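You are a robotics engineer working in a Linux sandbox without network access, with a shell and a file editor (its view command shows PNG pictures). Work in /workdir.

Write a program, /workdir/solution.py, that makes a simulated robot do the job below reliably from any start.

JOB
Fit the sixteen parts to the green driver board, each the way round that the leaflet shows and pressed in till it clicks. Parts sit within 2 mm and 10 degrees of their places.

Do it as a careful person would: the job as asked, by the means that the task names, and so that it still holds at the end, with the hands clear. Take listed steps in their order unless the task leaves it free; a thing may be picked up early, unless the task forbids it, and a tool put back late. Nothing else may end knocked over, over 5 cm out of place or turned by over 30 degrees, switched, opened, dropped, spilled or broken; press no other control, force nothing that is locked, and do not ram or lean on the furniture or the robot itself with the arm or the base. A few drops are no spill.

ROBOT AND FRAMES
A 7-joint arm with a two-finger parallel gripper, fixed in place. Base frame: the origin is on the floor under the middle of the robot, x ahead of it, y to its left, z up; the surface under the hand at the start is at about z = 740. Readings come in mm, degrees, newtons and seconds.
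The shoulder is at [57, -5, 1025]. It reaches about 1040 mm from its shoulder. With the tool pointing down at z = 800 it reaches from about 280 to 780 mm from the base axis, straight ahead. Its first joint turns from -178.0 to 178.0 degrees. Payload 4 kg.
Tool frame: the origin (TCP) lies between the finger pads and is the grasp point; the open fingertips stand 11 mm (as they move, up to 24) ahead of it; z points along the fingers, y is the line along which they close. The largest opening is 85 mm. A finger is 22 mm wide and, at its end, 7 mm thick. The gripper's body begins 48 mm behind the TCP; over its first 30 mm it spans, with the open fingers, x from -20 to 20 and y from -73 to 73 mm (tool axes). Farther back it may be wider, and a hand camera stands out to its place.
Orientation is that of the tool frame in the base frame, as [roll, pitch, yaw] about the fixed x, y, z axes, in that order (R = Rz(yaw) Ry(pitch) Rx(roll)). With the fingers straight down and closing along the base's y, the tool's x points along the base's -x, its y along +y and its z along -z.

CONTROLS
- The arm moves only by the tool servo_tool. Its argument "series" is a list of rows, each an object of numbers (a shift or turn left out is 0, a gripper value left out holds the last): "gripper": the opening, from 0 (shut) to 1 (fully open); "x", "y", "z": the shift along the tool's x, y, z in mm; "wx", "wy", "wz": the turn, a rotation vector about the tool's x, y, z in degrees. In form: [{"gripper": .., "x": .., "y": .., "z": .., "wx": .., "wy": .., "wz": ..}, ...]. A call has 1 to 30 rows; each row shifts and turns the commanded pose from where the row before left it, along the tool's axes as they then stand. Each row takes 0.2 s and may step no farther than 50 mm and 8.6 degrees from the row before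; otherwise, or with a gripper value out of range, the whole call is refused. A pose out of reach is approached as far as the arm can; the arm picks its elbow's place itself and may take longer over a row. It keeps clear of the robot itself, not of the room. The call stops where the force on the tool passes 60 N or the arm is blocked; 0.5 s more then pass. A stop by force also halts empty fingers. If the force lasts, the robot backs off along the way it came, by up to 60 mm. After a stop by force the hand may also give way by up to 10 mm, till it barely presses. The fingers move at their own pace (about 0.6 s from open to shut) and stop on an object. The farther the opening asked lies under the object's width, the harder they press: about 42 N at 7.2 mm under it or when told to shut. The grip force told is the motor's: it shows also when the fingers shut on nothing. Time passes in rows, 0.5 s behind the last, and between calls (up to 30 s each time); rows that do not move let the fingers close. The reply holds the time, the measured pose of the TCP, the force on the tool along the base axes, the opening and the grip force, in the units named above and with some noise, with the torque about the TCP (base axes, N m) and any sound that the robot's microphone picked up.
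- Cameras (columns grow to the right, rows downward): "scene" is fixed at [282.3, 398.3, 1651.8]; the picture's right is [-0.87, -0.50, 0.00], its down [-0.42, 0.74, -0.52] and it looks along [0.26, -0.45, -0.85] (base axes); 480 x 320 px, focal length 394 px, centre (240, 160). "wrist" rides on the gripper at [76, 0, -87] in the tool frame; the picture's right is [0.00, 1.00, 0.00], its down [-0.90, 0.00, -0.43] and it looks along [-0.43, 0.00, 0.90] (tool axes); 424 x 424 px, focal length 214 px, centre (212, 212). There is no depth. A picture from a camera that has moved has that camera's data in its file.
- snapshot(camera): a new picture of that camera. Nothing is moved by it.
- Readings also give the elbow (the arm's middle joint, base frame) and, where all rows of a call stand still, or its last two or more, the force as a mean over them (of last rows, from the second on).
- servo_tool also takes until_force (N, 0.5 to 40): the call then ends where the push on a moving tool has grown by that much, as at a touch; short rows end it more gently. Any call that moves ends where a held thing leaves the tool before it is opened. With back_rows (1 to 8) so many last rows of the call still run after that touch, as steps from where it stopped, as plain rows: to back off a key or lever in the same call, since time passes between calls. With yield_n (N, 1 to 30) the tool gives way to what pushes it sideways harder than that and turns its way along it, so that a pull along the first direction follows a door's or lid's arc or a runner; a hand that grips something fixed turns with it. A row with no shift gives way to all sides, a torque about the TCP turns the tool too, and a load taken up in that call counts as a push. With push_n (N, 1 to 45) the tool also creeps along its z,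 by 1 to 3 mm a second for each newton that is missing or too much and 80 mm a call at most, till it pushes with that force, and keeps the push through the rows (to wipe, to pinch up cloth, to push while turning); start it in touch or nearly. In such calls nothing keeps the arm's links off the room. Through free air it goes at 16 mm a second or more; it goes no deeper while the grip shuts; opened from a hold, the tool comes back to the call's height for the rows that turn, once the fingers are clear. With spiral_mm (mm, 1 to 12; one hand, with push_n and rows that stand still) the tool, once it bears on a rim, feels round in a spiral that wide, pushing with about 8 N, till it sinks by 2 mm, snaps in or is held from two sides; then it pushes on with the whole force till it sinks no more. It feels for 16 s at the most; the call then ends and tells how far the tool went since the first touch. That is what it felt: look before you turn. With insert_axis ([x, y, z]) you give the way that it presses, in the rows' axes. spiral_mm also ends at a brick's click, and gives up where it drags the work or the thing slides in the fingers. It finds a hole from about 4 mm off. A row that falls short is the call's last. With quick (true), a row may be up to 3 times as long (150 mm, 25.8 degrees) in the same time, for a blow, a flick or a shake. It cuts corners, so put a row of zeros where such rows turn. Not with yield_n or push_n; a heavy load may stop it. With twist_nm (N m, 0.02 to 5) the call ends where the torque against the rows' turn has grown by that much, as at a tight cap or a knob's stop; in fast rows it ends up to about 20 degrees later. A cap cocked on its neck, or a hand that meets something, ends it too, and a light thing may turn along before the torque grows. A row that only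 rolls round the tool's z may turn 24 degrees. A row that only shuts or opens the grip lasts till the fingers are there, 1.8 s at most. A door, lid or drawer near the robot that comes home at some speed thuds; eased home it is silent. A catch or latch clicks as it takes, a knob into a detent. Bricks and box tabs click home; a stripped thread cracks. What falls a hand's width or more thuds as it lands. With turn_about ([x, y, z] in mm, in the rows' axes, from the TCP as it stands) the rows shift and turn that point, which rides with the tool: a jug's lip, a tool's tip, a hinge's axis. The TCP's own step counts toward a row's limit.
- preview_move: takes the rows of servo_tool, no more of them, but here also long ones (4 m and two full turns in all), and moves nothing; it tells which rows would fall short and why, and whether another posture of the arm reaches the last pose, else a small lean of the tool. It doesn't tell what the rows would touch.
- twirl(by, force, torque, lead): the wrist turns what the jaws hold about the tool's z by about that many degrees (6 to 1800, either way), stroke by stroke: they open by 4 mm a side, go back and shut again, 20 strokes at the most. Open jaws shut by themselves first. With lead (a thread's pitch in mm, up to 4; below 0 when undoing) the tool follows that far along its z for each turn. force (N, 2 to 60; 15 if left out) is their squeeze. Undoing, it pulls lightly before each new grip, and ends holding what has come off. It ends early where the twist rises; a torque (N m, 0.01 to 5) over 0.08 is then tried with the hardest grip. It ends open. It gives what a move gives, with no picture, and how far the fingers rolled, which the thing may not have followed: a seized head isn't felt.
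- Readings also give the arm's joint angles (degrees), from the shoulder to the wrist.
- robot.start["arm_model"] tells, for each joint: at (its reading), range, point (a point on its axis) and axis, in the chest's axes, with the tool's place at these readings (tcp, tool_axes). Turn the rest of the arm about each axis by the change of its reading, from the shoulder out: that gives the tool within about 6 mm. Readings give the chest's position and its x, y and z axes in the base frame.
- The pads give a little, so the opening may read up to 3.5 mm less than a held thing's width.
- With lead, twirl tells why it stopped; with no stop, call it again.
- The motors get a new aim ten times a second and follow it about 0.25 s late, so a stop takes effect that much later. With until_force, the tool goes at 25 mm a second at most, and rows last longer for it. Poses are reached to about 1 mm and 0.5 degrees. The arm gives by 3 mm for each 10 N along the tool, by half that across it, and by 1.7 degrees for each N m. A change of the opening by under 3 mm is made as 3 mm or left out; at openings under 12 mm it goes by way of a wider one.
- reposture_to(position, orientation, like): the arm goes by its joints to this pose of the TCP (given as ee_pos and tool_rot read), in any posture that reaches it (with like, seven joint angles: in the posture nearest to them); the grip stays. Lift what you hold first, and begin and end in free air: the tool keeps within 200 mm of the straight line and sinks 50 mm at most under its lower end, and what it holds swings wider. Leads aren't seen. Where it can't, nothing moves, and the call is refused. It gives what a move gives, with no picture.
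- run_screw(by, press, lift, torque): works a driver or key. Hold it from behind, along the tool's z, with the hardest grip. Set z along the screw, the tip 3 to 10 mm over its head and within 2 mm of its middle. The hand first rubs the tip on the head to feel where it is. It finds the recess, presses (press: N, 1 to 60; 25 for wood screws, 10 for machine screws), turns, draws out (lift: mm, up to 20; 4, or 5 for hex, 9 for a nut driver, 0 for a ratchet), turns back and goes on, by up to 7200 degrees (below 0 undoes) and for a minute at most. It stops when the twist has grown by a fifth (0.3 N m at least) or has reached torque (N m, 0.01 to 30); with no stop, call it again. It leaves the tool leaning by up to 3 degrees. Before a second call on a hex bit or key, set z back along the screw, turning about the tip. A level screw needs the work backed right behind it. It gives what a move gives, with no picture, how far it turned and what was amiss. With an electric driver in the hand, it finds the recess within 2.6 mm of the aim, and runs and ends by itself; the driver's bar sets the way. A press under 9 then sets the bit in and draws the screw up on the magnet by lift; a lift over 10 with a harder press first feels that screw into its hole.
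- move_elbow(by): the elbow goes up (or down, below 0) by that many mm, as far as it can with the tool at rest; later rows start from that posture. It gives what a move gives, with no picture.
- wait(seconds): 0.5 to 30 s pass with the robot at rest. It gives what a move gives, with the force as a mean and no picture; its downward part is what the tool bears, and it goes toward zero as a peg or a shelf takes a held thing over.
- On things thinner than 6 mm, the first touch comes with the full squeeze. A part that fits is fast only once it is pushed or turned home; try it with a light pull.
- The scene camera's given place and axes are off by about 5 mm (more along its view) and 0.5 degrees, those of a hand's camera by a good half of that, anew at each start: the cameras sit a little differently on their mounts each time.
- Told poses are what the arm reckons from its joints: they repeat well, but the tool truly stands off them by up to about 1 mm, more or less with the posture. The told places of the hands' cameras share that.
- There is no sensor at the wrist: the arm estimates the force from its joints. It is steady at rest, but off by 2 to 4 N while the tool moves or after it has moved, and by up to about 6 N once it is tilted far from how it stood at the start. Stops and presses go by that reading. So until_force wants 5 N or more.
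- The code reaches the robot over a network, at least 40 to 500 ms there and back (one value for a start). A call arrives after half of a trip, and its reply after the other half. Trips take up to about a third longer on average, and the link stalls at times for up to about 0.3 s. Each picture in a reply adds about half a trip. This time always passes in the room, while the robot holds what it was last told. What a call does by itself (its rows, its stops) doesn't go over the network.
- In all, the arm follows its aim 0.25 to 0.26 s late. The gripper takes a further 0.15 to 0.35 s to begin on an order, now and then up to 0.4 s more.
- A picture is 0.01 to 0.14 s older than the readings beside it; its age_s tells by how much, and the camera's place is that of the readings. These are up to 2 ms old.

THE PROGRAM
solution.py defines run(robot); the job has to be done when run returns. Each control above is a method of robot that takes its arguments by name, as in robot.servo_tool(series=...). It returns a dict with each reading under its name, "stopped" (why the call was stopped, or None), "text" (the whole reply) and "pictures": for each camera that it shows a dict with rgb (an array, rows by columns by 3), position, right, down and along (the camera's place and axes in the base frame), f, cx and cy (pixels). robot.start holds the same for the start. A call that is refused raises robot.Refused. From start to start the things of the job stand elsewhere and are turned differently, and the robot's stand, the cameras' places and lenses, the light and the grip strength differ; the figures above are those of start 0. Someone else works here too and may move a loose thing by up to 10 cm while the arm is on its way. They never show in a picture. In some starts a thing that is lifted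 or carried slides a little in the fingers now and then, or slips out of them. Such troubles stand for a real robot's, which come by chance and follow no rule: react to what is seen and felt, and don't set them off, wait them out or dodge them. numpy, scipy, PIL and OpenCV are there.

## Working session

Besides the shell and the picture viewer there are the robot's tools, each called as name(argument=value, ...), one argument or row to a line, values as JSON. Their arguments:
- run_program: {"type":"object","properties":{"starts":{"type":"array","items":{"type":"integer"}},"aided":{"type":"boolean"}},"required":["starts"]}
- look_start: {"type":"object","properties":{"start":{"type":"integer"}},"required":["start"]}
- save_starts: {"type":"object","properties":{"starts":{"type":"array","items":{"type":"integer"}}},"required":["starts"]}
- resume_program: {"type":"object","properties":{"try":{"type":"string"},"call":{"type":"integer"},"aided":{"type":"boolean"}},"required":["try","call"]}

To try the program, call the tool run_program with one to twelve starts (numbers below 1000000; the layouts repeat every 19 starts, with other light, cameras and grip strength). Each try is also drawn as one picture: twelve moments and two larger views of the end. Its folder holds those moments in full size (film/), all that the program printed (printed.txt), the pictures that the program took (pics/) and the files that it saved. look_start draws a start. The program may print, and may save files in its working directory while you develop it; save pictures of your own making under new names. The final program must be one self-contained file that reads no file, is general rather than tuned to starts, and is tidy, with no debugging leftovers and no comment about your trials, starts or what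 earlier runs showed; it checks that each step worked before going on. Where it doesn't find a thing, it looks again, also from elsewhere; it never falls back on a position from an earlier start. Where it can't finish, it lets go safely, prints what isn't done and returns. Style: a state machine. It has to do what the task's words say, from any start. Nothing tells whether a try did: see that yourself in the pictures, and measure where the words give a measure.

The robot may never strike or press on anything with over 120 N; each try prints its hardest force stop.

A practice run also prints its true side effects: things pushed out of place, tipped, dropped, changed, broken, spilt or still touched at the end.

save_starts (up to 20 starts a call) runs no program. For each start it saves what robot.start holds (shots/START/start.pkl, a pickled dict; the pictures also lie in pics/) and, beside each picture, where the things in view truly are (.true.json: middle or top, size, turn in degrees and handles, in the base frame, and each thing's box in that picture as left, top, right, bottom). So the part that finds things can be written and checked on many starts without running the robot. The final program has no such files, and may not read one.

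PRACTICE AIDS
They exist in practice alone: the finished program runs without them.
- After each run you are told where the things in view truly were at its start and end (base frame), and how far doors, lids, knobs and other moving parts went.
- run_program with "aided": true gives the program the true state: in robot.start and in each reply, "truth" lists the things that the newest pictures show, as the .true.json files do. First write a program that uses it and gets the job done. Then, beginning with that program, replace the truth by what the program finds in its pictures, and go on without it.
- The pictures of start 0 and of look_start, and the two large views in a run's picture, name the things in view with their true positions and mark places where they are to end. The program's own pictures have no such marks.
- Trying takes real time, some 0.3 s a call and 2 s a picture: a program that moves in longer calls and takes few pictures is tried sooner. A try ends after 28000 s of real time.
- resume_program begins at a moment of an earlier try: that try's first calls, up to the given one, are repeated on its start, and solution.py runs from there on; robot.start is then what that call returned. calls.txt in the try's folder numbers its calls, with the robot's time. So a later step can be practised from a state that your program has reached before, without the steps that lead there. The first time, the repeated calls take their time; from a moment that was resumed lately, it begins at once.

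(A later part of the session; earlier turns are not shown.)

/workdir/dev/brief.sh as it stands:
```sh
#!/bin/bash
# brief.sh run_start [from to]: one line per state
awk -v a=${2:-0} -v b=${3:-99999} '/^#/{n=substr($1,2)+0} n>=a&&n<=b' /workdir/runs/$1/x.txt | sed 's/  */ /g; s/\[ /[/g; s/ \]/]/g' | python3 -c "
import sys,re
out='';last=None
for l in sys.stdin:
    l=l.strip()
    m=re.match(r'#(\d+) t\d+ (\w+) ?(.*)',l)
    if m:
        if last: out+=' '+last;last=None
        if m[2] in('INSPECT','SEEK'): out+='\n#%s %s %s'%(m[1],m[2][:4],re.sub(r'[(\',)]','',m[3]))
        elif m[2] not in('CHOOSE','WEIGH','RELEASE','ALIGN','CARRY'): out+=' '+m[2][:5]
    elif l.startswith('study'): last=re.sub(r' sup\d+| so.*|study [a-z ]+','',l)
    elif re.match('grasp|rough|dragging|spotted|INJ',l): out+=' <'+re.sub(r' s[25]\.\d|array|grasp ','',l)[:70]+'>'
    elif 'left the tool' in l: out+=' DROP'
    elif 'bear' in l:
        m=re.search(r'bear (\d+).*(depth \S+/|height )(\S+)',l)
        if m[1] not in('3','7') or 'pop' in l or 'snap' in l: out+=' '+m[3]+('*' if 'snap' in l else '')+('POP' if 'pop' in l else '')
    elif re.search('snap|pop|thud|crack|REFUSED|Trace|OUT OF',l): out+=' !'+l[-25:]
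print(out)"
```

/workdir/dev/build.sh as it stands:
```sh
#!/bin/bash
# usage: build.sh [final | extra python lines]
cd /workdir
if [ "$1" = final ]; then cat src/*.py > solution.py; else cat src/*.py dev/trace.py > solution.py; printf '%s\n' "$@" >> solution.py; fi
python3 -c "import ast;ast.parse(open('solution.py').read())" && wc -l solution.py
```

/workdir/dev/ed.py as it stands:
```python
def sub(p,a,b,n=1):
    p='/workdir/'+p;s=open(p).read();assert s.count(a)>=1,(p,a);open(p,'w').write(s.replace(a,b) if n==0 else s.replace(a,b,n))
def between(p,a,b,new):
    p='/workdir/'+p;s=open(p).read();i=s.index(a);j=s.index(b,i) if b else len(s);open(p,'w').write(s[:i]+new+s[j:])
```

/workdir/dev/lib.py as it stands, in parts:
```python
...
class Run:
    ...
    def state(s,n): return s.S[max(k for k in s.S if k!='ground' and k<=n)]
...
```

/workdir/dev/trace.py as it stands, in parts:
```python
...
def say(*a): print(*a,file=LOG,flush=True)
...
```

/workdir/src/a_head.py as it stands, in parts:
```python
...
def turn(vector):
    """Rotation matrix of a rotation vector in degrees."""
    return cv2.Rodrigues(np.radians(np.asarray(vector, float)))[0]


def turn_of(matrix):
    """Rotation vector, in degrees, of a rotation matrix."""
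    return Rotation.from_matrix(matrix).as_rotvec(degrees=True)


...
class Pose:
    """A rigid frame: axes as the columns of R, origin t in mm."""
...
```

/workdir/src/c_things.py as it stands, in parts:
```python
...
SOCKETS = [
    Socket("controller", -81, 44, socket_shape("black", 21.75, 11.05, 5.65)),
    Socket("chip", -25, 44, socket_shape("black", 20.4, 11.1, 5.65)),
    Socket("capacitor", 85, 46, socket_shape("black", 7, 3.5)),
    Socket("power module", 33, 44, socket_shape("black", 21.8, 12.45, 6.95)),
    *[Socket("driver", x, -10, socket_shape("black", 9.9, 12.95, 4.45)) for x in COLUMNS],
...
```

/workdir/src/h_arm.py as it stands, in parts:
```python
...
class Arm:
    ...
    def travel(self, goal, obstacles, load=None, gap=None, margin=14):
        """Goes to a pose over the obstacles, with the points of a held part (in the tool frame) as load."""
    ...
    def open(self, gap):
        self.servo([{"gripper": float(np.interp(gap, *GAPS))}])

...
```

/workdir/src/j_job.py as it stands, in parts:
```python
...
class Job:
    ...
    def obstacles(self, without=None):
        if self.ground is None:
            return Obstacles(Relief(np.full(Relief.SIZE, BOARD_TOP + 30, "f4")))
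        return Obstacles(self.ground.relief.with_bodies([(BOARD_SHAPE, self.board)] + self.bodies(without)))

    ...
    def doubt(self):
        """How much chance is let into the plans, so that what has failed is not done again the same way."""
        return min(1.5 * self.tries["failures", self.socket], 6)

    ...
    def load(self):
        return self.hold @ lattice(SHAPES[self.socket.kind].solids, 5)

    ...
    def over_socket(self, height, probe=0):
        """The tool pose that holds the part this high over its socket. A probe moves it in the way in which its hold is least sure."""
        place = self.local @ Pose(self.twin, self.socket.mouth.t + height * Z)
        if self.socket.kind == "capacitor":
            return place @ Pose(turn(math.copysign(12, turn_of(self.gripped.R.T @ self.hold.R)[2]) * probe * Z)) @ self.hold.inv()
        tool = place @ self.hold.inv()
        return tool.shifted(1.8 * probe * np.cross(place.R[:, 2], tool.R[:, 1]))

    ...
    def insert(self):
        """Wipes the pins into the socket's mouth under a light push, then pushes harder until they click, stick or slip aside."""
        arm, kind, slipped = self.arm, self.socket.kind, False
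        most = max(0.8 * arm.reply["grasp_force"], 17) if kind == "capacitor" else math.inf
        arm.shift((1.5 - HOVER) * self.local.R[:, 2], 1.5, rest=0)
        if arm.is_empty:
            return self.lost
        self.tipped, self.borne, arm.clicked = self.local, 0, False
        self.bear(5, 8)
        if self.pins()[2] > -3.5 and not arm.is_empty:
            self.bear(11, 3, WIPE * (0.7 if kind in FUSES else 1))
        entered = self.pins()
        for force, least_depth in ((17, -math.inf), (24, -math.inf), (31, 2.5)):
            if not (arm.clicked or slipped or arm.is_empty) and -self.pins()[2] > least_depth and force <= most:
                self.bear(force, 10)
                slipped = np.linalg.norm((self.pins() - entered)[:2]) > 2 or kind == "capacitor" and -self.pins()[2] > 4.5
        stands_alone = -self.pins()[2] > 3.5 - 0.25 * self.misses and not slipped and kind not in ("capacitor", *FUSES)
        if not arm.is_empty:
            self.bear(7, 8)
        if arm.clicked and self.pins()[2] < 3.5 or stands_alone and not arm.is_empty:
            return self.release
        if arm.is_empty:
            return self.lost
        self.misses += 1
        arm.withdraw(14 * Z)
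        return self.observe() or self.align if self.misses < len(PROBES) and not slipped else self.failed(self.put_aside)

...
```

```bash
cd /workdir && python3 - <<'E'
exec(open('dev/ed.py').read())
sub('src/j_job.py','most = max(0.8 * arm.reply["grasp_force"], 17) if kind','most = max(0.8 * arm.reply["grasp_force"], 17) + 1.5 * self.doubt() if kind')
E
cat > dev/h_drop2.py <<'E'
DONE=collections.Counter();H={}
def HOOK(job,state):
    if state is None: return None
    arm=job.arm
    if not H:
        H['rng']=np.random.default_rng(int(abs(sum(arm.robot.start['pictures']['scene']['position']))*10)+SEED)
        H['drop']={i for i in range(16) if H['rng'].random()<(0.55 if i in(0,1,3,12,13) else 0.25 if i!=2 else 0)}
    rng=H['rng']
    if state.__name__=='carry':
        i=SOCKETS.index(job.socket)
        if i==2 and not DONE['roll']:
            DONE['roll']=1;job.twin=turn(rng.choice([-1,1])*rng.uniform(10,45)*Z);say('INJECTED ROLL',turn_of(job.twin))
        if i in H['drop'] and not DONE[i]:
            DONE[i]=1;job.local=job.board;goal=job.over_socket(30);f=rng.uniform(0.55,1)
            t=arm.aim.t+f*(goal.t-arm.aim.t);t[2]=goal.t[2]+rng.uniform(5,25)
            if arm.travel(Pose(goal.R,t),job.obstacles(),job.load()): arm.open(arm.gap+14);say('INJECTED DROP')
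            if arm.is_empty or 'grasp_force' in arm.reply and arm.reply['grasp_force']<4: return job.lost
    return state
E
dev/build.sh "BUDGET=6500" "SEED=1" "$(cat dev/h_drop2.py)"; mkdir -p bak/036 && cp src/*.py bak/036/
```

```text
2586 solution.py
```

run_program(
  starts=[103,10,44,52,72,73,74,75],
  aided=true,
)

```text
start 103: the program ran to its end; ended at 3581 s after 2440 calls; force stops 0; side effects: none; picture: runs/036_start103/film.png
truly, at the start (base frame, mm): driver board middle [597.0, -60.0, 760.0], turned 180.0 degrees; controller module middle [757.0, 51.0, 756.0], turned -165.0 degrees; pulse timer chip middle [640.0, 63.0, 754.0], turned 172.0 degrees; power module middle [767.0, -61.0, 759.0], turned -139.0 degrees; capacitor middle [480.0, -268.0, 748.0], turned 176.0 degrees; motor driver middle [831.0, 92.0, 747.0], turned 179.0 degrees; terminal plug middle [565.0, 163.0, 759.0], turned 143.0 degrees; motor driver middle [797.0, 308.0, 759.0], turned -72.0 degrees; terminal plug middle [604.0, 286.0, 765.0], turned 79.0 degrees; motor driver middle [590.0, 198.0, 765.0], turned -68.0 degrees; terminal plug middle [571.0, 301.0, 765.0], turned 146.0 degrees; motor driver middle [531.0, 287.0, 759.0], turned -106.0 degrees; terminal plug middle [577.0, 359.0, 759.0], turned -7.0 degrees; relay middle [756.0, -162.0, 771.0], turned -1.0 degrees; red fuse middle [568.0, -174.0, 751.0], turned -115.0 degrees; relay middle [629.0, -354.0, 746.0], turned 11.0 degrees
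truly, at the end (base frame, mm): driver board middle [594.0, -52.0, 760.0], turned 175.0 degrees; controller module middle [673.0, -102.0, 774.0], turned 176.0 degrees; pulse timer chip middle [616.0, -97.0, 771.0], turned 175.0 degrees; power module middle [558.0, -93.0, 776.0], turned 177.0 degrees; capacitor middle [506.0, -91.0, 780.0], turned 178.0 degrees; motor driver middle [644.0, -46.0, 777.0], turned 175.0 degrees; terminal plug middle [687.0, -4.0, 776.0], turned 176.0 degrees; motor driver middle [564.0, -39.0, 776.0], turned 176.0 degrees; terminal plug middle [648.0, -1.0, 776.0], turned 176.0 degrees; motor driver middle [684.0, -48.0, 777.0], turned 175.0 degrees; terminal plug middle [608.0, 2.0, 776.0], turned 176.0 degrees; motor driver middle [604.0, -42.0, 776.0], turned 175.0 degrees; terminal plug middle [568.0, 6.0, 775.0], turned 175.0 degrees; relay middle [516.0, -27.0, 781.0], turned -5.0 degrees; red fuse middle [526.0, -60.0, 774.0], turned 175.0 degrees; relay middle [518.0, 9.0, 781.0], turned -4.0 degrees
The controller has left the fingers.
The chip has left the fingers.
The power module has left the fingers.
The driver has left the fingers.
The driver has left the fingers.
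The red fuse has left the fingers.
All sixteen parts are fitted.
MB 410 fitted 16 calls 2437 pics 757 real 4186 cpu 352 sim 3581 fails {0: 2, 2: 1, 3: 1, 7: 1, 13: 4}

start 10: the program ran to its end; ended at 2870 s after 1897 calls; force stops 0; side effects: none; picture: runs/036_start10/film.png
truly, at the start (base frame, mm): driver board middle [587.0, -12.0, 760.0], turned -166.0 degrees; controller module middle [740.0, 166.0, 762.0], turned -84.0 degrees; pulse timer chip middle [649.0, 254.0, 760.0], turned -83.0 degrees; power module middle [749.0, -245.0, 765.0], turned 0.0 degrees; capacitor middle [658.0, -322.0, 763.0], turned 24.0 degrees; motor driver middle [794.0, 163.0, 759.0], turned 107.0 degrees; terminal plug middle [778.0, 194.0, 759.0], turned 168.0 degrees; motor driver middle [705.0, 309.0, 759.0], turned 141.0 degrees; terminal plug middle [597.0, 285.0, 765.0], turned 21.0 degrees; motor driver middle [598.0, 159.0, 765.0], turned -16.0 degrees; terminal plug middle [505.0, 156.0, 759.0], turned -133.0 degrees; motor driver middle [474.0, 221.0, 750.0], turned 170.0 degrees; terminal plug middle [523.0, 204.0, 759.0], turned 43.0 degrees; relay middle [793.0, 63.0, 765.0], turned 25.0 degrees; red fuse middle [644.0, -336.0, 757.0], turned 119.0 degrees; relay middle [630.0, -187.0, 765.0], turned -15.0 degrees
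truly, at the end (base frame, mm): driver board middle [588.0, -13.0, 760.0], turned -166.0 degrees; controller module middle [679.0, -35.0, 774.0], turned -166.0 degrees; pulse timer chip middle [624.0, -49.0, 771.0], turned -167.0 degrees; power module middle [567.0, -63.0, 775.0], turned -166.0 degrees; capacitor middle [517.0, -78.0, 780.0], turned -161.0 degrees; motor driver middle [634.0, 9.0, 777.0], turned -167.0 degrees; terminal plug middle [623.0, 53.0, 776.0], turned -166.0 degrees; motor driver middle [556.0, -10.0, 776.0], turned -167.0 degrees; terminal plug middle [545.0, 33.0, 775.0], turned -166.0 degrees; motor driver middle [673.0, 19.0, 777.0], turned -166.0 degrees; terminal plug middle [662.0, 63.0, 776.0], turned -166.0 degrees; motor driver middle [595.0, 0.0, 776.0], turned -166.0 degrees; terminal plug middle [585.0, 43.0, 775.0], turned -166.0 degrees; relay middle [497.0, 20.0, 780.0], turned -166.0 degrees; red fuse middle [528.0, -42.0, 774.0], turned 14.0 degrees; relay middle [506.0, -15.0, 781.0], turned 14.0 degrees
The chip has left the fingers.
The capacitor has left the fingers.
The power module has left the fingers.
The driver has left the fingers.
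The plug has left the fingers.
All sixteen parts are fitted.
MB 381 fitted 16 calls 1897 pics 527 real 3375 cpu 262 sim 2869 fails {2: 8, 12: 1, 13: 2}

start 44: the program ran to its end; ended at 3578 s after 2271 calls; force stops 0; side effects: none; picture: runs/036_start44/film.png
truly, at the start (base frame, mm): driver board middle [566.0, 57.0, 760.0], turned 20.0 degrees; controller module middle [771.0, 145.0, 756.0], turned 154.0 degrees; pulse timer chip middle [664.0, 399.0, 745.0], turned 131.0 degrees; power module middle [756.0, 33.0, 759.0], turned 34.0 degrees; capacitor middle [617.0, -91.0, 757.0], turned 85.0 degrees; motor driver middle [842.0, 204.0, 747.0], turned -165.0 degrees; terminal plug middle [661.0, 258.0, 765.0], turned 86.0 degrees; motor driver middle [790.0, 250.0, 759.0], turned -80.0 degrees; terminal plug middle [631.0, 277.0, 765.0], turned 154.0 degrees; motor driver middle [510.0, 200.0, 759.0], turned 86.0 degrees; terminal plug middle [579.0, 351.0, 759.0], turned 76.0 degrees; motor driver middle [532.0, 313.0, 762.0], turned 102.0 degrees; terminal plug middle [521.0, 258.0, 759.0], turned -163.0 degrees; relay middle [676.0, -128.0, 765.0], turned -58.0 degrees; red fuse middle [514.0, -147.0, 751.0], turned 26.0 degrees; relay middle [528.0, -226.0, 765.0], turned -124.0 degrees
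truly, at the end (base frame, mm): driver board middle [567.0, 57.0, 760.0], turned 20.0 degrees; controller module middle [473.0, 70.0, 772.0], turned 20.0 degrees; pulse timer chip middle [527.0, 89.0, 770.0], turned 20.0 degrees; power module middle [582.0, 109.0, 776.0], turned 20.0 degrees; capacitor middle [629.0, 128.0, 781.0], turned 19.0 degrees; motor driver middle [598.0, 57.0, 777.0], turned 21.0 degrees; terminal plug middle [500.0, -26.0, 774.0], turned 20.0 degrees; motor driver middle [560.0, 44.0, 776.0], turned 19.0 degrees; terminal plug middle [575.0, 1.0, 776.0], turned 20.0 degrees; motor driver middle [485.0, 16.0, 775.0], turned 20.0 degrees; terminal plug middle [614.0, 15.0, 776.0], turned 20.0 degrees; motor driver middle [523.0, 30.0, 775.0], turned 20.0 degrees; terminal plug middle [538.0, -12.0, 775.0], turned 20.0 degrees; relay middle [648.0, 67.0, 783.0], turned -160.0 degrees; red fuse middle [624.0, 92.0, 776.0], turned -161.0 degrees; relay middle [660.0, 33.0, 783.0], turned -161.0 degrees
The controller has left the fingers.
The chip has left the fingers.
The power module has left the fingers.
The driver has left the fingers.
The driver has left the fingers.
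The driver has left the fingers.
The plug has left the fingers.
The plug has left the fingers.
The plug has left the fingers.
The relay has left the fingers.
All sixteen parts are fitted.
MB 397 fitted 16 calls 2270 pics 594 real 3782 cpu 300 sim 3577 fails {1: 5, 2: 2, 7: 5}

start 52: the program ran to its end; ended at 2762 s after 1751 calls; force stops 0; side effects: none; picture: runs/036_start52/film.png
truly, at the start (base frame, mm): driver board middle [579.0, 99.0, 759.0], turned -169.0 degrees; controller module middle [781.0, 151.0, 756.0], turned -169.0 degrees; pulse timer chip middle [814.0, 430.0, 760.0], turned -47.0 degrees; power module middle [770.0, 29.0, 759.0], turned 4.0 degrees; capacitor middle [787.0, -199.0, 763.0], turned 75.0 degrees; motor driver middle [690.0, 258.0, 756.0], turned -116.0 degrees; terminal plug middle [660.0, 283.0, 765.0], turned -167.0 degrees; motor driver middle [728.0, 494.0, 747.0], turned -109.0 degrees; terminal plug middle [573.0, 420.0, 759.0], turned -128.0 degrees; motor driver middle [540.0, 301.0, 750.0], turned 171.0 degrees; terminal plug middle [657.0, 316.0, 765.0], turned 97.0 degrees; motor driver middle [594.0, 292.0, 765.0], turned -122.0 degrees; terminal plug middle [612.0, 338.0, 765.0], turned -15.0 degrees; relay middle [824.0, 102.0, 765.0], turned 84.0 degrees; red fuse middle [707.0, -166.0, 757.0], turned -89.0 degrees; relay middle [666.0, -52.0, 771.0], turned 105.0 degrees
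truly, at the end (base frame, mm): driver board middle [579.0, 100.0, 759.0], turned -169.0 degrees; controller module middle [668.0, 73.0, 774.0], turned -169.0 degrees; pulse timer chip middle [613.0, 62.0, 771.0], turned -168.0 degrees; power module middle [556.0, 51.0, 775.0], turned -169.0 degrees; capacitor middle [505.0, 38.0, 779.0], turned -167.0 degrees; motor driver middle [625.0, 120.0, 776.0], turned -168.0 degrees; terminal plug middle [656.0, 172.0, 776.0], turned -168.0 degrees; motor driver middle [547.0, 104.0, 775.0], turned -169.0 degrees; terminal plug middle [538.0, 148.0, 774.0], turned -168.0 degrees; motor driver middle [586.0, 112.0, 776.0], turned -169.0 degrees; terminal plug middle [617.0, 164.0, 776.0], turned -168.0 degrees; motor driver middle [665.0, 127.0, 777.0], turned -169.0 degrees; terminal plug middle [578.0, 156.0, 775.0], turned -169.0 degrees; relay middle [489.0, 137.0, 780.0], turned -168.0 degrees; red fuse middle [517.0, 73.0, 773.0], turned 9.0 degrees; relay middle [496.0, 102.0, 780.0], turned -169.0 degrees
The power module has left the fingers.
The driver has left the fingers.
The driver has left the fingers.
The driver has left the fingers.
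The plug has left the fingers.
The relay has left the fingers.
All sixteen parts are fitted.
MB 418 fitted 16 calls 1749 pics 470 real 3103 cpu 233 sim 2762 fails {2: 1, 6: 1, 13: 1, 14: 1}

start 72: the program ran to its end; ended at 2505 s after 1686 calls; force stops 0; side effects: none; picture: runs/036_start72/film.png
truly, at the start (base frame, mm): driver board middle [585.0, -22.0, 759.0], turned -178.0 degrees; controller module middle [737.0, 121.0, 761.0], turned 157.0 degrees; pulse timer chip middle [831.0, 294.0, 757.0], turned -170.0 degrees; power module middle [779.0, -9.0, 759.0], turned -4.0 degrees; capacitor middle [707.0, -265.0, 763.0], turned 40.0 degrees; motor driver middle [761.0, 60.0, 759.0], turned -139.0 degrees; terminal plug middle [710.0, 273.0, 765.0], turned -157.0 degrees; motor driver middle [912.0, 222.0, 747.0], turned -97.0 degrees; terminal plug middle [631.0, 343.0, 750.0], turned -90.0 degrees; motor driver middle [673.0, 316.0, 759.0], turned -174.0 degrees; terminal plug middle [678.0, 166.0, 765.0], turned 16.0 degrees; motor driver middle [614.0, 280.0, 765.0], turned 110.0 degrees; terminal plug middle [539.0, 214.0, 750.0], turned 80.0 degrees; relay middle [792.0, -126.0, 765.0], turned 63.0 degrees; red fuse middle [690.0, -355.0, 757.0], turned 169.0 degrees; relay middle [617.0, -134.0, 765.0], turned -39.0 degrees
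truly, at the end (base frame, mm): driver board middle [587.0, -24.0, 759.0], turned -178.0 degrees; controller module middle [672.0, -64.0, 773.0], turned -178.0 degrees; pulse timer chip middle [615.0, -67.0, 771.0], turned -178.0 degrees; power module middle [557.0, -69.0, 775.0], turned -178.0 degrees; capacitor middle [505.0, -73.0, 779.0], turned -178.0 degrees; motor driver middle [637.0, -12.0, 776.0], turned -177.0 degrees; terminal plug middle [595.0, 32.0, 775.0], turned -178.0 degrees; motor driver middle [557.0, -15.0, 775.0], turned -178.0 degrees; terminal plug middle [555.0, 30.0, 774.0], turned -178.0 degrees; motor driver middle [596.0, -13.0, 776.0], turned -178.0 degrees; terminal plug middle [675.0, 35.0, 776.0], turned -178.0 degrees; motor driver middle [677.0, -10.0, 777.0], turned -178.0 degrees; terminal plug middle [635.0, 33.0, 776.0], turned -177.0 degrees; relay middle [505.0, 27.0, 780.0], turned 2.0 degrees; red fuse middle [522.0, -41.0, 773.0], turned 2.0 degrees; relay middle [506.0, -9.0, 780.0], turned 2.0 degrees
The controller has left the fingers.
The driver has left the fingers.
The driver has left the fingers.
The driver has left the fingers.
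The plug has left the fingers.
The yellow fuse has left the fingers.
All sixteen parts are fitted.
MB 389 fitted 16 calls 1683 pics 480 real 2999 cpu 195 sim 2504 fails {2: 1, 7: 1, 13: 1}

start 73: the program ran to its end; ended at 3308 s after 2006 calls; force stops 0; side effects: none; picture: runs/036_start73/film.png
truly, at the start (base frame, mm): driver board middle [525.0, 12.0, 759.0], turned 150.0 degrees; controller module middle [711.0, 122.0, 756.0], turned 29.0 degrees; pulse timer chip middle [708.0, 269.0, 760.0], turned 11.0 degrees; power module middle [769.0, -129.0, 762.0], turned 28.0 degrees; capacitor middle [627.0, -164.0, 763.0], turned -155.0 degrees; motor driver middle [793.0, -82.0, 759.0], turned -104.0 degrees; terminal plug middle [647.0, 236.0, 765.0], turned -73.0 degrees; motor driver middle [640.0, 333.0, 765.0], turned 38.0 degrees; terminal plug middle [624.0, 383.0, 750.0], turned -57.0 degrees; motor driver middle [474.0, 288.0, 747.0], turned -173.0 degrees; terminal plug middle [601.0, 406.0, 746.0], turned 152.0 degrees; motor driver middle [531.0, 316.0, 759.0], turned -145.0 degrees; terminal plug middle [554.0, 214.0, 765.0], turned 121.0 degrees; relay middle [722.0, -71.0, 765.0], turned 43.0 degrees; red fuse middle [614.0, -318.0, 754.0], turned -122.0 degrees; relay middle [547.0, -279.0, 765.0], turned 66.0 degrees
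truly, at the end (base frame, mm): driver board middle [525.0, 12.0, 759.0], turned 150.0 degrees; controller module middle [574.0, -68.0, 774.0], turned 150.0 degrees; pulse timer chip middle [526.0, -40.0, 770.0], turned 151.0 degrees; power module middle [475.0, -11.0, 774.0], turned 150.0 degrees; capacitor middle [428.0, 14.0, 778.0], turned 145.0 degrees; motor driver middle [573.0, -4.0, 777.0], turned 151.0 degrees; terminal plug middle [595.0, 34.0, 777.0], turned 150.0 degrees; motor driver middle [503.0, 35.0, 775.0], turned 150.0 degrees; terminal plug middle [560.0, 54.0, 776.0], turned 150.0 degrees; motor driver middle [607.0, -24.0, 778.0], turned 150.0 degrees; terminal plug middle [526.0, 74.0, 776.0], turned 150.0 degrees; motor driver middle [538.0, 15.0, 776.0], turned 150.0 degrees; terminal plug middle [630.0, 15.0, 778.0], turned 150.0 degrees; relay middle [464.0, 67.0, 780.0], turned 151.0 degrees; red fuse middle [460.0, 32.0, 773.0], turned -30.0 degrees; relay middle [482.0, 98.0, 780.0], turned 150.0 degrees
The controller has left the fingers.
The chip has left the fingers.
The power module has left the fingers.
The power module has left the fingers.
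The driver has left the fingers.
The plug has left the fingers.
The plug has left the fingers.
The yellow fuse has left the fingers.
The chip has left the fingers.
All sixteen parts are fitted.
MB 395 fitted 16 calls 1999 pics 562 real 3665 cpu 412 sim 3308 fails {2: 1, 3: 1, 12: 1}

start 74: the program ran to its end; ended at 2844 s after 1865 calls; force stops 0; side effects: none; picture: runs/036_start74/film.png
truly, at the start (base frame, mm): driver board middle [566.0, 36.0, 759.0], turned 0.0 degrees; controller module middle [820.0, 218.0, 756.0], turned 11.0 degrees; pulse timer chip middle [820.0, 374.0, 760.0], turned -149.0 degrees; power module middle [741.0, 224.0, 759.0], turned 110.0 degrees; capacitor middle [573.0, -230.0, 757.0], turned 94.0 degrees; motor driver middle [798.0, 114.0, 759.0], turned 18.0 degrees; terminal plug middle [644.0, 235.0, 759.0], turned 110.0 degrees; motor driver middle [583.0, 223.0, 759.0], turned 169.0 degrees; terminal plug middle [594.0, 417.0, 765.0], turned 15.0 degrees; motor driver middle [632.0, 390.0, 765.0], turned 15.0 degrees; terminal plug middle [664.0, 395.0, 765.0], turned -22.0 degrees; motor driver middle [528.0, 379.0, 750.0], turned 62.0 degrees; terminal plug middle [599.0, 337.0, 765.0], turned -98.0 degrees; relay middle [822.0, -25.0, 765.0], turned -102.0 degrees; red fuse middle [664.0, -199.0, 757.0], turned -59.0 degrees; relay middle [644.0, 157.0, 765.0], turned -97.0 degrees
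truly, at the end (base frame, mm): driver board middle [564.0, 35.0, 759.0], turned 0.0 degrees; controller module middle [481.0, 78.0, 770.0], turned 1.0 degrees; pulse timer chip middle [537.0, 78.0, 769.0], turned 1.0 degrees; power module middle [595.0, 79.0, 776.0], turned 0.0 degrees; capacitor middle [647.0, 81.0, 781.0], turned 6.0 degrees; motor driver middle [514.0, 24.0, 774.0], turned 0.0 degrees; terminal plug middle [474.0, -21.0, 773.0], turned 0.0 degrees; motor driver middle [474.0, 24.0, 774.0], turned 0.0 degrees; terminal plug middle [595.0, -20.0, 775.0], turned 0.0 degrees; motor driver middle [594.0, 25.0, 776.0], turned 0.0 degrees; terminal plug middle [554.0, -20.0, 774.0], turned 0.0 degrees; motor driver middle [554.0, 25.0, 775.0], turned 1.0 degrees; terminal plug middle [514.0, -21.0, 774.0], turned 0.0 degrees; relay middle [643.0, -19.0, 783.0], turned -179.0 degrees; red fuse middle [630.0, 49.0, 776.0], turned 0.0 degrees; relay middle [644.0, 17.0, 783.0], turned 0.0 degrees
The chip has left the fingers.
The power module has left the fingers.
The driver has left the fingers.
The yellow fuse has left the fingers.
The red fuse has left the fingers.
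All sixteen parts are fitted.
MB 422 fitted 16 calls 1852 pics 481 real 3280 cpu 379 sim 2843 fails {0: 1, 2: 1, 3: 1, 4: 1, 13: 1}

start 75: the program ran to its end; ended at 2340 s after 1486 calls; force stops 0; side effects: none; picture: runs/036_start75/film.png
truly, at the start (base frame, mm): driver board middle [505.0, 141.0, 759.0], turned -176.0 degrees; controller module middle [753.0, 217.0, 756.0], turned 164.0 degrees; pulse timer chip middle [521.0, 321.0, 754.0], turned 10.0 degrees; power module middle [782.0, -12.0, 762.0], turned -47.0 degrees; capacitor middle [789.0, -117.0, 757.0], turned -144.0 degrees; motor driver middle [697.0, 101.0, 759.0], turned -49.0 degrees; terminal plug middle [577.0, 259.0, 759.0], turned -17.0 degrees; motor driver middle [786.0, 499.0, 759.0], turned -22.0 degrees; terminal plug middle [581.0, 474.0, 765.0], turned -111.0 degrees; motor driver middle [609.0, 419.0, 765.0], turned 47.0 degrees; terminal plug middle [609.0, 533.0, 750.0], turned -46.0 degrees; motor driver middle [515.0, 367.0, 759.0], turned 40.0 degrees; terminal plug middle [506.0, 435.0, 759.0], turned -140.0 degrees; relay middle [713.0, 279.0, 765.0], turned -60.0 degrees; red fuse middle [644.0, -41.0, 757.0], turned 99.0 degrees; relay middle [726.0, -67.0, 771.0], turned 72.0 degrees
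truly, at the end (base frame, mm): driver board middle [501.0, 142.0, 759.0], turned -176.0 degrees; controller module middle [587.0, 104.0, 776.0], turned -176.0 degrees; pulse timer chip middle [529.0, 100.0, 771.0], turned -177.0 degrees; power module middle [471.0, 96.0, 773.0], turned -176.0 degrees; capacitor middle [419.0, 91.0, 775.0], turned 179.0 degrees; motor driver middle [590.0, 158.0, 780.0], turned -176.0 degrees; terminal plug middle [586.0, 203.0, 779.0], turned -176.0 degrees; motor driver middle [470.0, 150.0, 773.0], turned -176.0 degrees; terminal plug middle [507.0, 198.0, 775.0], turned -176.0 degrees; motor driver middle [510.0, 153.0, 775.0], turned -177.0 degrees; terminal plug middle [467.0, 195.0, 772.0], turned -176.0 degrees; motor driver middle [550.0, 155.0, 778.0], turned -176.0 degrees; terminal plug middle [546.0, 200.0, 777.0], turned -176.0 degrees; relay middle [419.0, 155.0, 776.0], turned 4.0 degrees; red fuse middle [435.0, 124.0, 770.0], turned 4.0 degrees; relay middle [417.0, 191.0, 776.0], turned 3.0 degrees
The controller has left the fingers.
The driver has left the fingers.
The driver has left the fingers.
The driver has left the fingers.
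The plug has left the fingers.
All sixteen parts are fitted.
MB 388 fitted 16 calls 1486 pics 363 real 2996 cpu 140 sim 2340 fails {2: 1, 6: 1, 12: 1}
```

```bash
cd /workdir; python3 dev/u9.py 036 | cut -c1-1500; B(){ dev/brief.sh $1 | grep -E "$2" | cut -c1-260 | sed 's/INSP //; s/INJECTED/INJ/g'; }; echo; B 036_start10 "capacitor 2"; echo; B 036_start73 "chip 1"
```

```text
036_start10 [f26.1 t+38 roll -46.0 est -2 tl1: 0.1 0.2 0.2 0.2 ALIG] [f26.1 t+38 roll -57.0 est -7 tl2: 0.3 0.3 0.4 0.4 ALIG] [f26.1 t+38 roll -36.0 est 12 tl2: 0.3 0.3 0.3 0.3 ALIG] [f26.1 t+38 roll -46.0 est -1 tl1: 0.4 0.4 0.5 0.5 PUT_] [f27.0 t-39 roll 10.0 est -2 tl1: 1.0 1.9 2.0 3.5 3.4 PUT_] [f26.9 t+45 roll 47.0 est 1 tl1: 0.0 0.1 0.2 5.9 5.8 PUT_] [f26.7 t+51 roll 11.0 est 0 tl1: 0.9 2.0 2.0 4.2 4.3 ALIG] [f26.7 t+51 roll -3.0 est -8 tl2: 2.7 3.3 3.3 4.5 4.3 ALIG] [f26.7 t+51 roll 24.0 est 11 tl1: 3.9 4.0 3.9 3.9 ALIG] [f26.7 t+51 roll 12.0 est 1 tl0: 4.1 4.6 4.5 PUT_] [f27.1 t-31 roll -12.0 est 2 tl1: 1.2 1.4 1.4 1.6 1.7 ALIG] [f27.1 t-31 roll -22.0 est -12 tl1: 0.7 0.7 0.7 1.1 1.1 ALIG] [f27.1 t-31 roll 5.0 est 11 tl1: 2.0 6.8* 6.7 RELE]
036_start103 [f22.7 t-31 roll -33.0 est -1 tl1: -0.0 0.1 0.1 0.0 ALIG] [f22.7 t-31 roll -22.0 est 13 tl2: 0.7 1.0 1.0 0.9 ALIG] [f22.7 t-31 roll -49.0 est -14 tl2: 0.3 0.4 0.4 0.4 ALIG] [f22.7 t-31 roll -36.0 est 0 tl2: 0.3 0.5 0.6 0.6 PUT_] [f23.1 t-38 roll 2.0 est 1 tl1: 0.1 2.9 5.7* 5.7 RELE]
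036_start44 [f24.6 t+45 roll 39.0 est 1 tl1: 0.3 0.7 0.5 0.6 ALIG] [f24.6 t+45 roll 24.0 est -13 tl1: 1.1 1.0 1.1 1.0 ALIG] [f24.6 t+45 roll 49.0 est 13 tl1: -0.5 0.3 0.4 0.3 ALIG] [f24.6 t+45 roll 36.0 est 0 tl0: 0.4 0.5 0.5 0.5 PUT_] [f25.3 t-37 roll -2.0 est -1 tl1: 0.1 2.5 5.5* 5.3 RELE]
036_start52 [f27.3 t+51 roll 39.0 est -1 tl1: 0.2 0.3 0.3 -1.7 ALIG] [f27.3 t+51 roll 51.0 est 12 tl2: -0.3 0.1 0.1 -2.4 ALIG] [f27.3 t+51 roll 27.0 est -13 tl2: -1.7 -1.2 -1.2 -2.7 ALIG] [f27.3 t+51 roll 41.0 est -0 tl2: -2.2 -2.0 -2.0 -3.9 PUT_] [f26.2 t+52 roll 2.0 est -1 tl1: 0.1 3.0 5.8* 2.8 RELE]
036_start72 [f40.4 t+45 roll 38.0 est 1 tl0: -0.5 -0.1 -0.1 -0.1 -0.5 ALIG] [f40.4 t+45 roll 25.0 est -12 tl0: 0.0 -0.0 -0.0 0.0 -0.1 ALIG] [f40.4 t+45 roll 48.0 est 10 tl2: -0.5 -0.1 -0.1 -0.0 -0.3 ALIG] [f40.4 t+45 roll 36.0 est 0 tl2: -0.4 -0.4 -0.3 -0.4 -0.8 PUT_] [f39.7 t+45 roll 0.0 est -0 tl1: -0.3 5.4* 5.9 RELE]
036_start73 [f34.6 t+45 roll -6.0 est 0 tl1: -2.0 2.4 2.5 6.4* 6.1 RELE]
036_start74 [f39.7 t-38 roll -9.0 est -1 tl0: -3.0 -2.3 -2.3 -2.1 -2.1 ALIG] [f39.7 t-38 roll 6.0 est 12 tl2: -2.8 -0.8 1.9* 1.9 RELE]
036_start75 [f33.3 t+45 roll 37.0 est -0 tl1: 0.1 0.1 -0.1 -0.2 -0.1 ALIG] [f33.3 t+45 roll 25.0 est -11 tl3: -0.5 0.0 -0.2 0.2 0.1 ALIG] [f33.3 t+45 roll 48.0 est 14 tl3: -0.1 -0.1 -0.3 -0.0 -0.1 ALIG] [f33.3 t+45 roll 36.0 est -1 tl4: 0.1 0.2 -0.0 0.1 0.0 PUT_] [f32.2 t+45 roll 6.0 est -1 tl1: -0.0 1.5 1.5 1.7 1.7 ALIG] [f32.2 t+45 roll -5.0 est -12 tl2: -0.5 3.0 5.4* 5.6 RELE]

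#221 capacitor 2 5 [658.6 -321.9 763.9] tilt90 mis0.17 lead0.12 PICK <None> <rough 4.9 w30.0 tilt+0> PUT_A
#257 capacitor 2 6 [538.3 -224.9 757.8] tilt90 mis0.21 lead0.02 PICK <6.8 w15.6 tilt+38> <INJ ROLL [0. 0. -37.7]> INSER 0.1 0.2 0.2 INSER 0.3 0.3 0.4 INSER 0.3 0.3 0.3 INSER 0.4 0.4 0.5 PUT_A
#369 capacitor 2 6 [540.9 -222.7 757.8] tilt91 mis0.21 lead0.03 PICK <7.7 w15.6 tilt-39> INSER 1.0 1.9 2.0 3.5 PUT_A DROP LOST
#434 SEEK capacitor 2 <spotted [('capaci', [553, -208, 755])]>
#444 capacitor 2 6 [551.5 -208.6 757.9] tilt90 mis0.27 lead0.01 PICK <8.1 w15.6 tilt-38> <rough 4.2 w16.0 tilt+0> PUT_A
#485 capacitor 2 6 [539.8 -223.7 757.1] tilt89 mis0.23 lead0.01 PICK <12.0 w15.6 tilt-46>
#512 capacitor 2 6 [540. -223.8 756.7] tilt88 mis0.23 lead0.00 PICK <14.5 w15.6 tilt-9> STAGE
#555 capacitor 2 6 [540.2 -232.2 757.5] tilt90 mis0.31 lead0.05 PICK <9.2 w15.6 tilt+45> INSER 0.0 0.1 0.2 5.9 PUT_A
#618 capacitor 2 6 [524.5 -235.4 757.6] tilt89 mis0.26 lead0.05 PICK <7.8 w15.6 tilt+51> INSER 0.9 2.0 2.0 4.2 INSER 2.7 3.3 3.3 4.5 INSER 3.9 4.0 3.9 INSER 4.1 4.6 PUT_A
#720 capacitor 2 6 [555.1 -238.8 758.2] tilt89 mis0.22 lead0.08 PICK <12.8 w15.6 tilt-29> <rough 6.2 w30.0 tilt-10> PUT_A
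#762 capacitor 2 3 [537.3 -224.9 757.9] tilt91 mis0.19 lead0.18 PICK <9.5 w15.6 tilt-31> INSER 1.2 1.4 1.4 1.6 INSER 0.7 0.7 0.7 1.1 INSER 2.0 6.8* VERIF

#178 chip 1 3 [707.9 269. 760.] tilt0 mis0.24 lead0.17 PICK <3.9 w35.6 tilt+0> <INJ DROP> LOST
#204 SEEK chip 1 <spotted [('chip', [816, -91, 749])]>
#227 chip 1 2 [803.2 -80.2 752.4] tilt96 sup-87 mis0.29 lead0.00
#234 SEEK chip 1
#243 SEEK chip 1 <spotted [('driver', [788, -5, 760])]>
#295 SEEK chip 1
#345 SEEK chip 1
#396 SEEK chip 1 <spotted [('chip', [553, -286, 770])]>
#448 chip 1 <spotted [('chip', [884, -569, 745])]> 3 [553.1 -276.3 760.3] tilt99 sup-14 mis0.37 lead0.00
#460 chip 1 2 [885.4 -592.8 754.5] tilt43 sup-362 mis0.21 lead0.15
#467 SEEK chip 1
#477 SEEK chip 1
#1735 chip 1 6 [528.8 -11.4 769.3] tilt177 mis0.26 lead0.01 PICK <41.3 w16.4 tilt-2> DROP PUT_A LOST
#1768 SEEK chip 1 <spotted [('chip', [535, -10, 767])]>
#1795 chip 1 6 [534.4 -10. 769.5] tilt176 mis0.19 lead0.01 PICK <41.5 w35.6 tilt-3> STAGE
#1836 chip 1 6 [540.2 -195.9 754.] tilt179 mis0.24 lead0.00 PICK <29.8 w16.4 tilt-30> STAGE
#1879 chip 1 4 [539.8 -198.5 767.2] tilt90 mis0.29 lead0.20 PICK <16.2 w16.4 tilt+45> STAGE
#1920 chip 1 3 [539.8 -196.1 754.2] tilt0 mis0.27 lead0.17 PICK <3.5 w35.6 tilt+0> INSER 1.4 3.9 5.4 5.5 5.6 VERIF 3 [525.1 -39.3 772.2] tilt2 mis0.23 lead0.27 PRESS 1.4 -0.9* VERIF REVIE LEAVE REPOR
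```

```bash
cd /workdir && B(){ dev/brief.sh $1 | grep -E "$2" | cut -c1-260 | sed 's/INSP //; s/INJECTED/INJ/g'; }; B 036_start44 "chip 1|driver 7"; echo; B 036_start103 "red fuse 13|controller 0"; grep -h "^ *board" runs/036_start103/x.txt | sed 's/  */ /g' | head -20
```

```text
#194 chip 1 6 [663.7 399.3 744.9] tilt179 mis0.33 lead0.01 PICK <40.9 w35.6 tilt+6>
#217 chip 1 <spotted [('chip', [755, 397, 745])]> 2 [639.7 377.7 754.6] tilt91 sup-302 mis0.20 lead0.00
#223 chip 1 6 [753.7 394.8 745.1] tilt179 mis0.18 lead0.01 PICK <44.8 w35.6 tilt+21> STAGE
#263 chip 1 3 [380.2 383.5 745.5] tilt179 mis0.23 lead0.12 PICK <30.2 w16.4 tilt-29>
#275 chip 1 6 [379.6 383.6 745.1] tilt179 mis0.22 lead0.02 PICK <30.4 w16.4 tilt-29>
#299 chip 1 6 [379.9 383.4 744.9] tilt179 mis0.20 lead0.02 PICK <30.0 w16.4 tilt-29> <rough 7.5 w36.0 tilt+0> PUT_A
#342 chip 1 6 [379.8 371.3 745.4] tilt179 mis0.18 lead0.03 PICK <30.0 w16.4 tilt-37>
#376 chip 1 6 [380. 371.4 745.4] tilt179 mis0.22 lead0.04 PICK <33.2 w16.4 tilt-30> STAGE
#423 chip 1 4 [384.7 366. 758.1] tilt90 mis0.24 lead0.11 PICK <18.2 w16.4 tilt-30> STAGE
#457 chip 1 3 [379.8 432. 745.4] tilt0 mis0.23 lead0.20 PICK <4.3 w16.4 tilt+0> <INJ DROP> LOST
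#484 SEEK chip 1 <spotted [('chip', [460, 235, 742])]>
#494 chip 1 3 [459.7 233.7 745.4] tilt0 mis0.28 lead0.21 PICK <4.3 w35.6 tilt-7> INSER -5.5 -3.6 0.1* VERIF
#1172 driver 7 4 [842.3 203.9 747.2] tilt130 mis0.23 lead0.13 PICK <None> <rough 5.6 w28.0 tilt+19> PUT_A
#1204 driver 7 3 [546.2 -119.5 756.3] tilt131 mis0.30 lead0.28 PICK <28.5 w15.1 tilt-18> STAGE
#1243 driver 7 6 [549.5 -118.6 759.6] tilt179 mis0.30 lead0.13 PICK <20.4 w15.1 tilt+45> STAGE
#1286 driver 7 3 [416.7 -335.7 750.3] tilt94 mis0.43 lead0.49 PICK <9.7 w15.1 tilt+41> <INJ DROP> LOST
#1314 SEEK driver 7 <spotted [('driver', [556, -78, 757])]>
#1336 driver 7 3 [555.8 -77.8 756.4] tilt131 mis0.23 lead0.22 PICK <28.8 w15.1 tilt+25> STAGE
#1367 driver 7 3 [546.3 -121.5 759.4] tilt179 mis0.26 lead0.13 PICK <20.1 w15.1 tilt-29> STAGE
#1402 driver 7 5 [549. -119.3 759.2] tilt94 mis0.44 lead0.46 PICK <8.7 w15.1 tilt-34> DROP LOST
#1442 SEEK driver 7 <spotted [('driver', [589, 70, 776])]>
#1462 driver 7 6 [588.3 72.5 774.9] tilt103 mis0.44 lead0.60 PICK <31.0 w15.1 tilt-31> STAGE
#1508 driver 7 3 [417.4 334.9 750.7] tilt179 mis0.25 lead0.15 PICK <21.6 w15.1 tilt-30> <rough 3.0 w16.0 tilt+0> PUT_A
#1539 driver 7 3 [416.6 336.1 750.6] tilt179 mis0.21 lead0.19 PICK <23.2 w15.1 tilt-30> STAGE
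#1571 driver 7 3 [415.6 334.8 750.4] tilt93 mis0.40 lead0.37 PICK <12.3 w15.1 tilt-41> INSER 4.2 3.0* VERIF

#65 controller 0 3 [758.2 51.5 755.8] tilt1 mis0.29 lead0.50 PICK <2.0 w18.0 tilt+1> <INJ DROP> LOST
#94 SEEK controller 0 <spotted [('contro', [783, -130, 753])]>
#127 controller 0 3 [778.1 -131.7 757.8] tilt158 mis0.44 lead0.16 PICK <None> <rough None> DRAG <dragging [-179.6 72.8 -16.1] ('-0.4 gap0 tilt-9', ([12.7, -12.7, 0.1])>
#147 controller 0 5 [778.3 -133.5 756.4] tilt157 mis0.42 lead0.09 PICK <None> <rough None> DRAG <dragging [-179.8 74.5 -17.5] ('-0.4 gap0 tilt-9', ([9. , -15.6, 0.1]))>
#174 controller 0 6 [771.3 -126.1 758.2] tilt177 mis0.46 lead0.02 PICK <28.2 w18.0 tilt-17> STAGE
#218 controller 0 6 [540.4 -218.9 753.5] tilt176 mis0.75 lead0.05 PICK <20.0 w18.0 tilt-49> STAGE
#261 controller 0 3 [527.6 -200.5 756.3] tilt1 mis0.34 lead0.51 PICK <2.0 w18.0 tilt-1> INSER 0.1 2.4 3.5 6.6* VERIF
#1703 red fuse 13 6 [568.3 -173.9 751.5] tilt87 mis0.37 lead0.19 PICK <13.8 w18.8 tilt-27> <INJ DROP> LOST
#1745 SEEK red fuse 13 <spotted [('red fu', [603, -266, 765])]>
#1770 red fuse 13 <spotted [('red fu', [620, -364, 740])]> 2 [612.9 -258.1 766.6] tilt119 sup-123 mis0.52 lead0.05
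#1778 red fuse 13 2 [628.6 -362.2 743.2] tilt91 sup-7 mis0.14 lead0.45
#1785 SEEK red fuse 13
#1799 SEEK red fuse 13 <spotted [('red fu', [375, -78, 750])]>
#1869 red fuse 13 6 [377.1 -76.9 749.7] tilt87 mis0.27 lead0.03 PICK <15.3 w4.4 tilt-5> STAGE
#1912 red fuse 13 6 [418.2 -332.4 749.4] tilt90 mis0.34 lead0.08 PICK <6.6 w4.4 tilt+60> INSER 1.4 4.3 8.7 8.7 13.8 PUT_A
#1991 red fuse 13 3 [541.1 113.4 759.] tilt1 mis0.24 lead0.38 PICK <2.7 w4.4 tilt-13> INSER 2.7 3.2 3.5 3.7 4.0 INSER 4.3 7.8 7.9 8.0 INSER 2.3 8.1 9.4 13.6 PUT_A
#2076 red fuse 13 6 [541.5 102.6 751.9] tilt87 mis0.44 lead0.23 PICK <11.6 w18.8 tilt+42> INSER -2.0 1.8 1.9 1.9 1.8 RESUR
#2165 red fuse 13 6 [540.6 103.6 752.1] tilt90 mis0.41 lead0.24 PICK <10.8 w18.8 tilt+37> <rough 5.3 w20.0 tilt+0> PUT_A
#2219 red fuse 13 6 [539.7 126. 751.7] tilt88 mis0.33 lead0.27 PICK <11.5 w18.8 tilt+43> INSER 0.7 2.8 6.7* VERIF
 board 5 [-6. 2.6 -4.6] [ 0.2 -1.1 0.7] mis1.00
 board 17 [0.2 2.1 3.8] [-0.4 0.7 0.4] mis0.19
 board 16 [ 0.3 -0.4 0.1] [-0. -0.1 0. ] mis0.22
 board 4 [-3.2 7.7 -0.3] [-0.2 -0.1 -4.6] mis0.31
 board 4 [-1. -0.4 0.1] [ 0.1 0.1 -0.1] mis0.14
```

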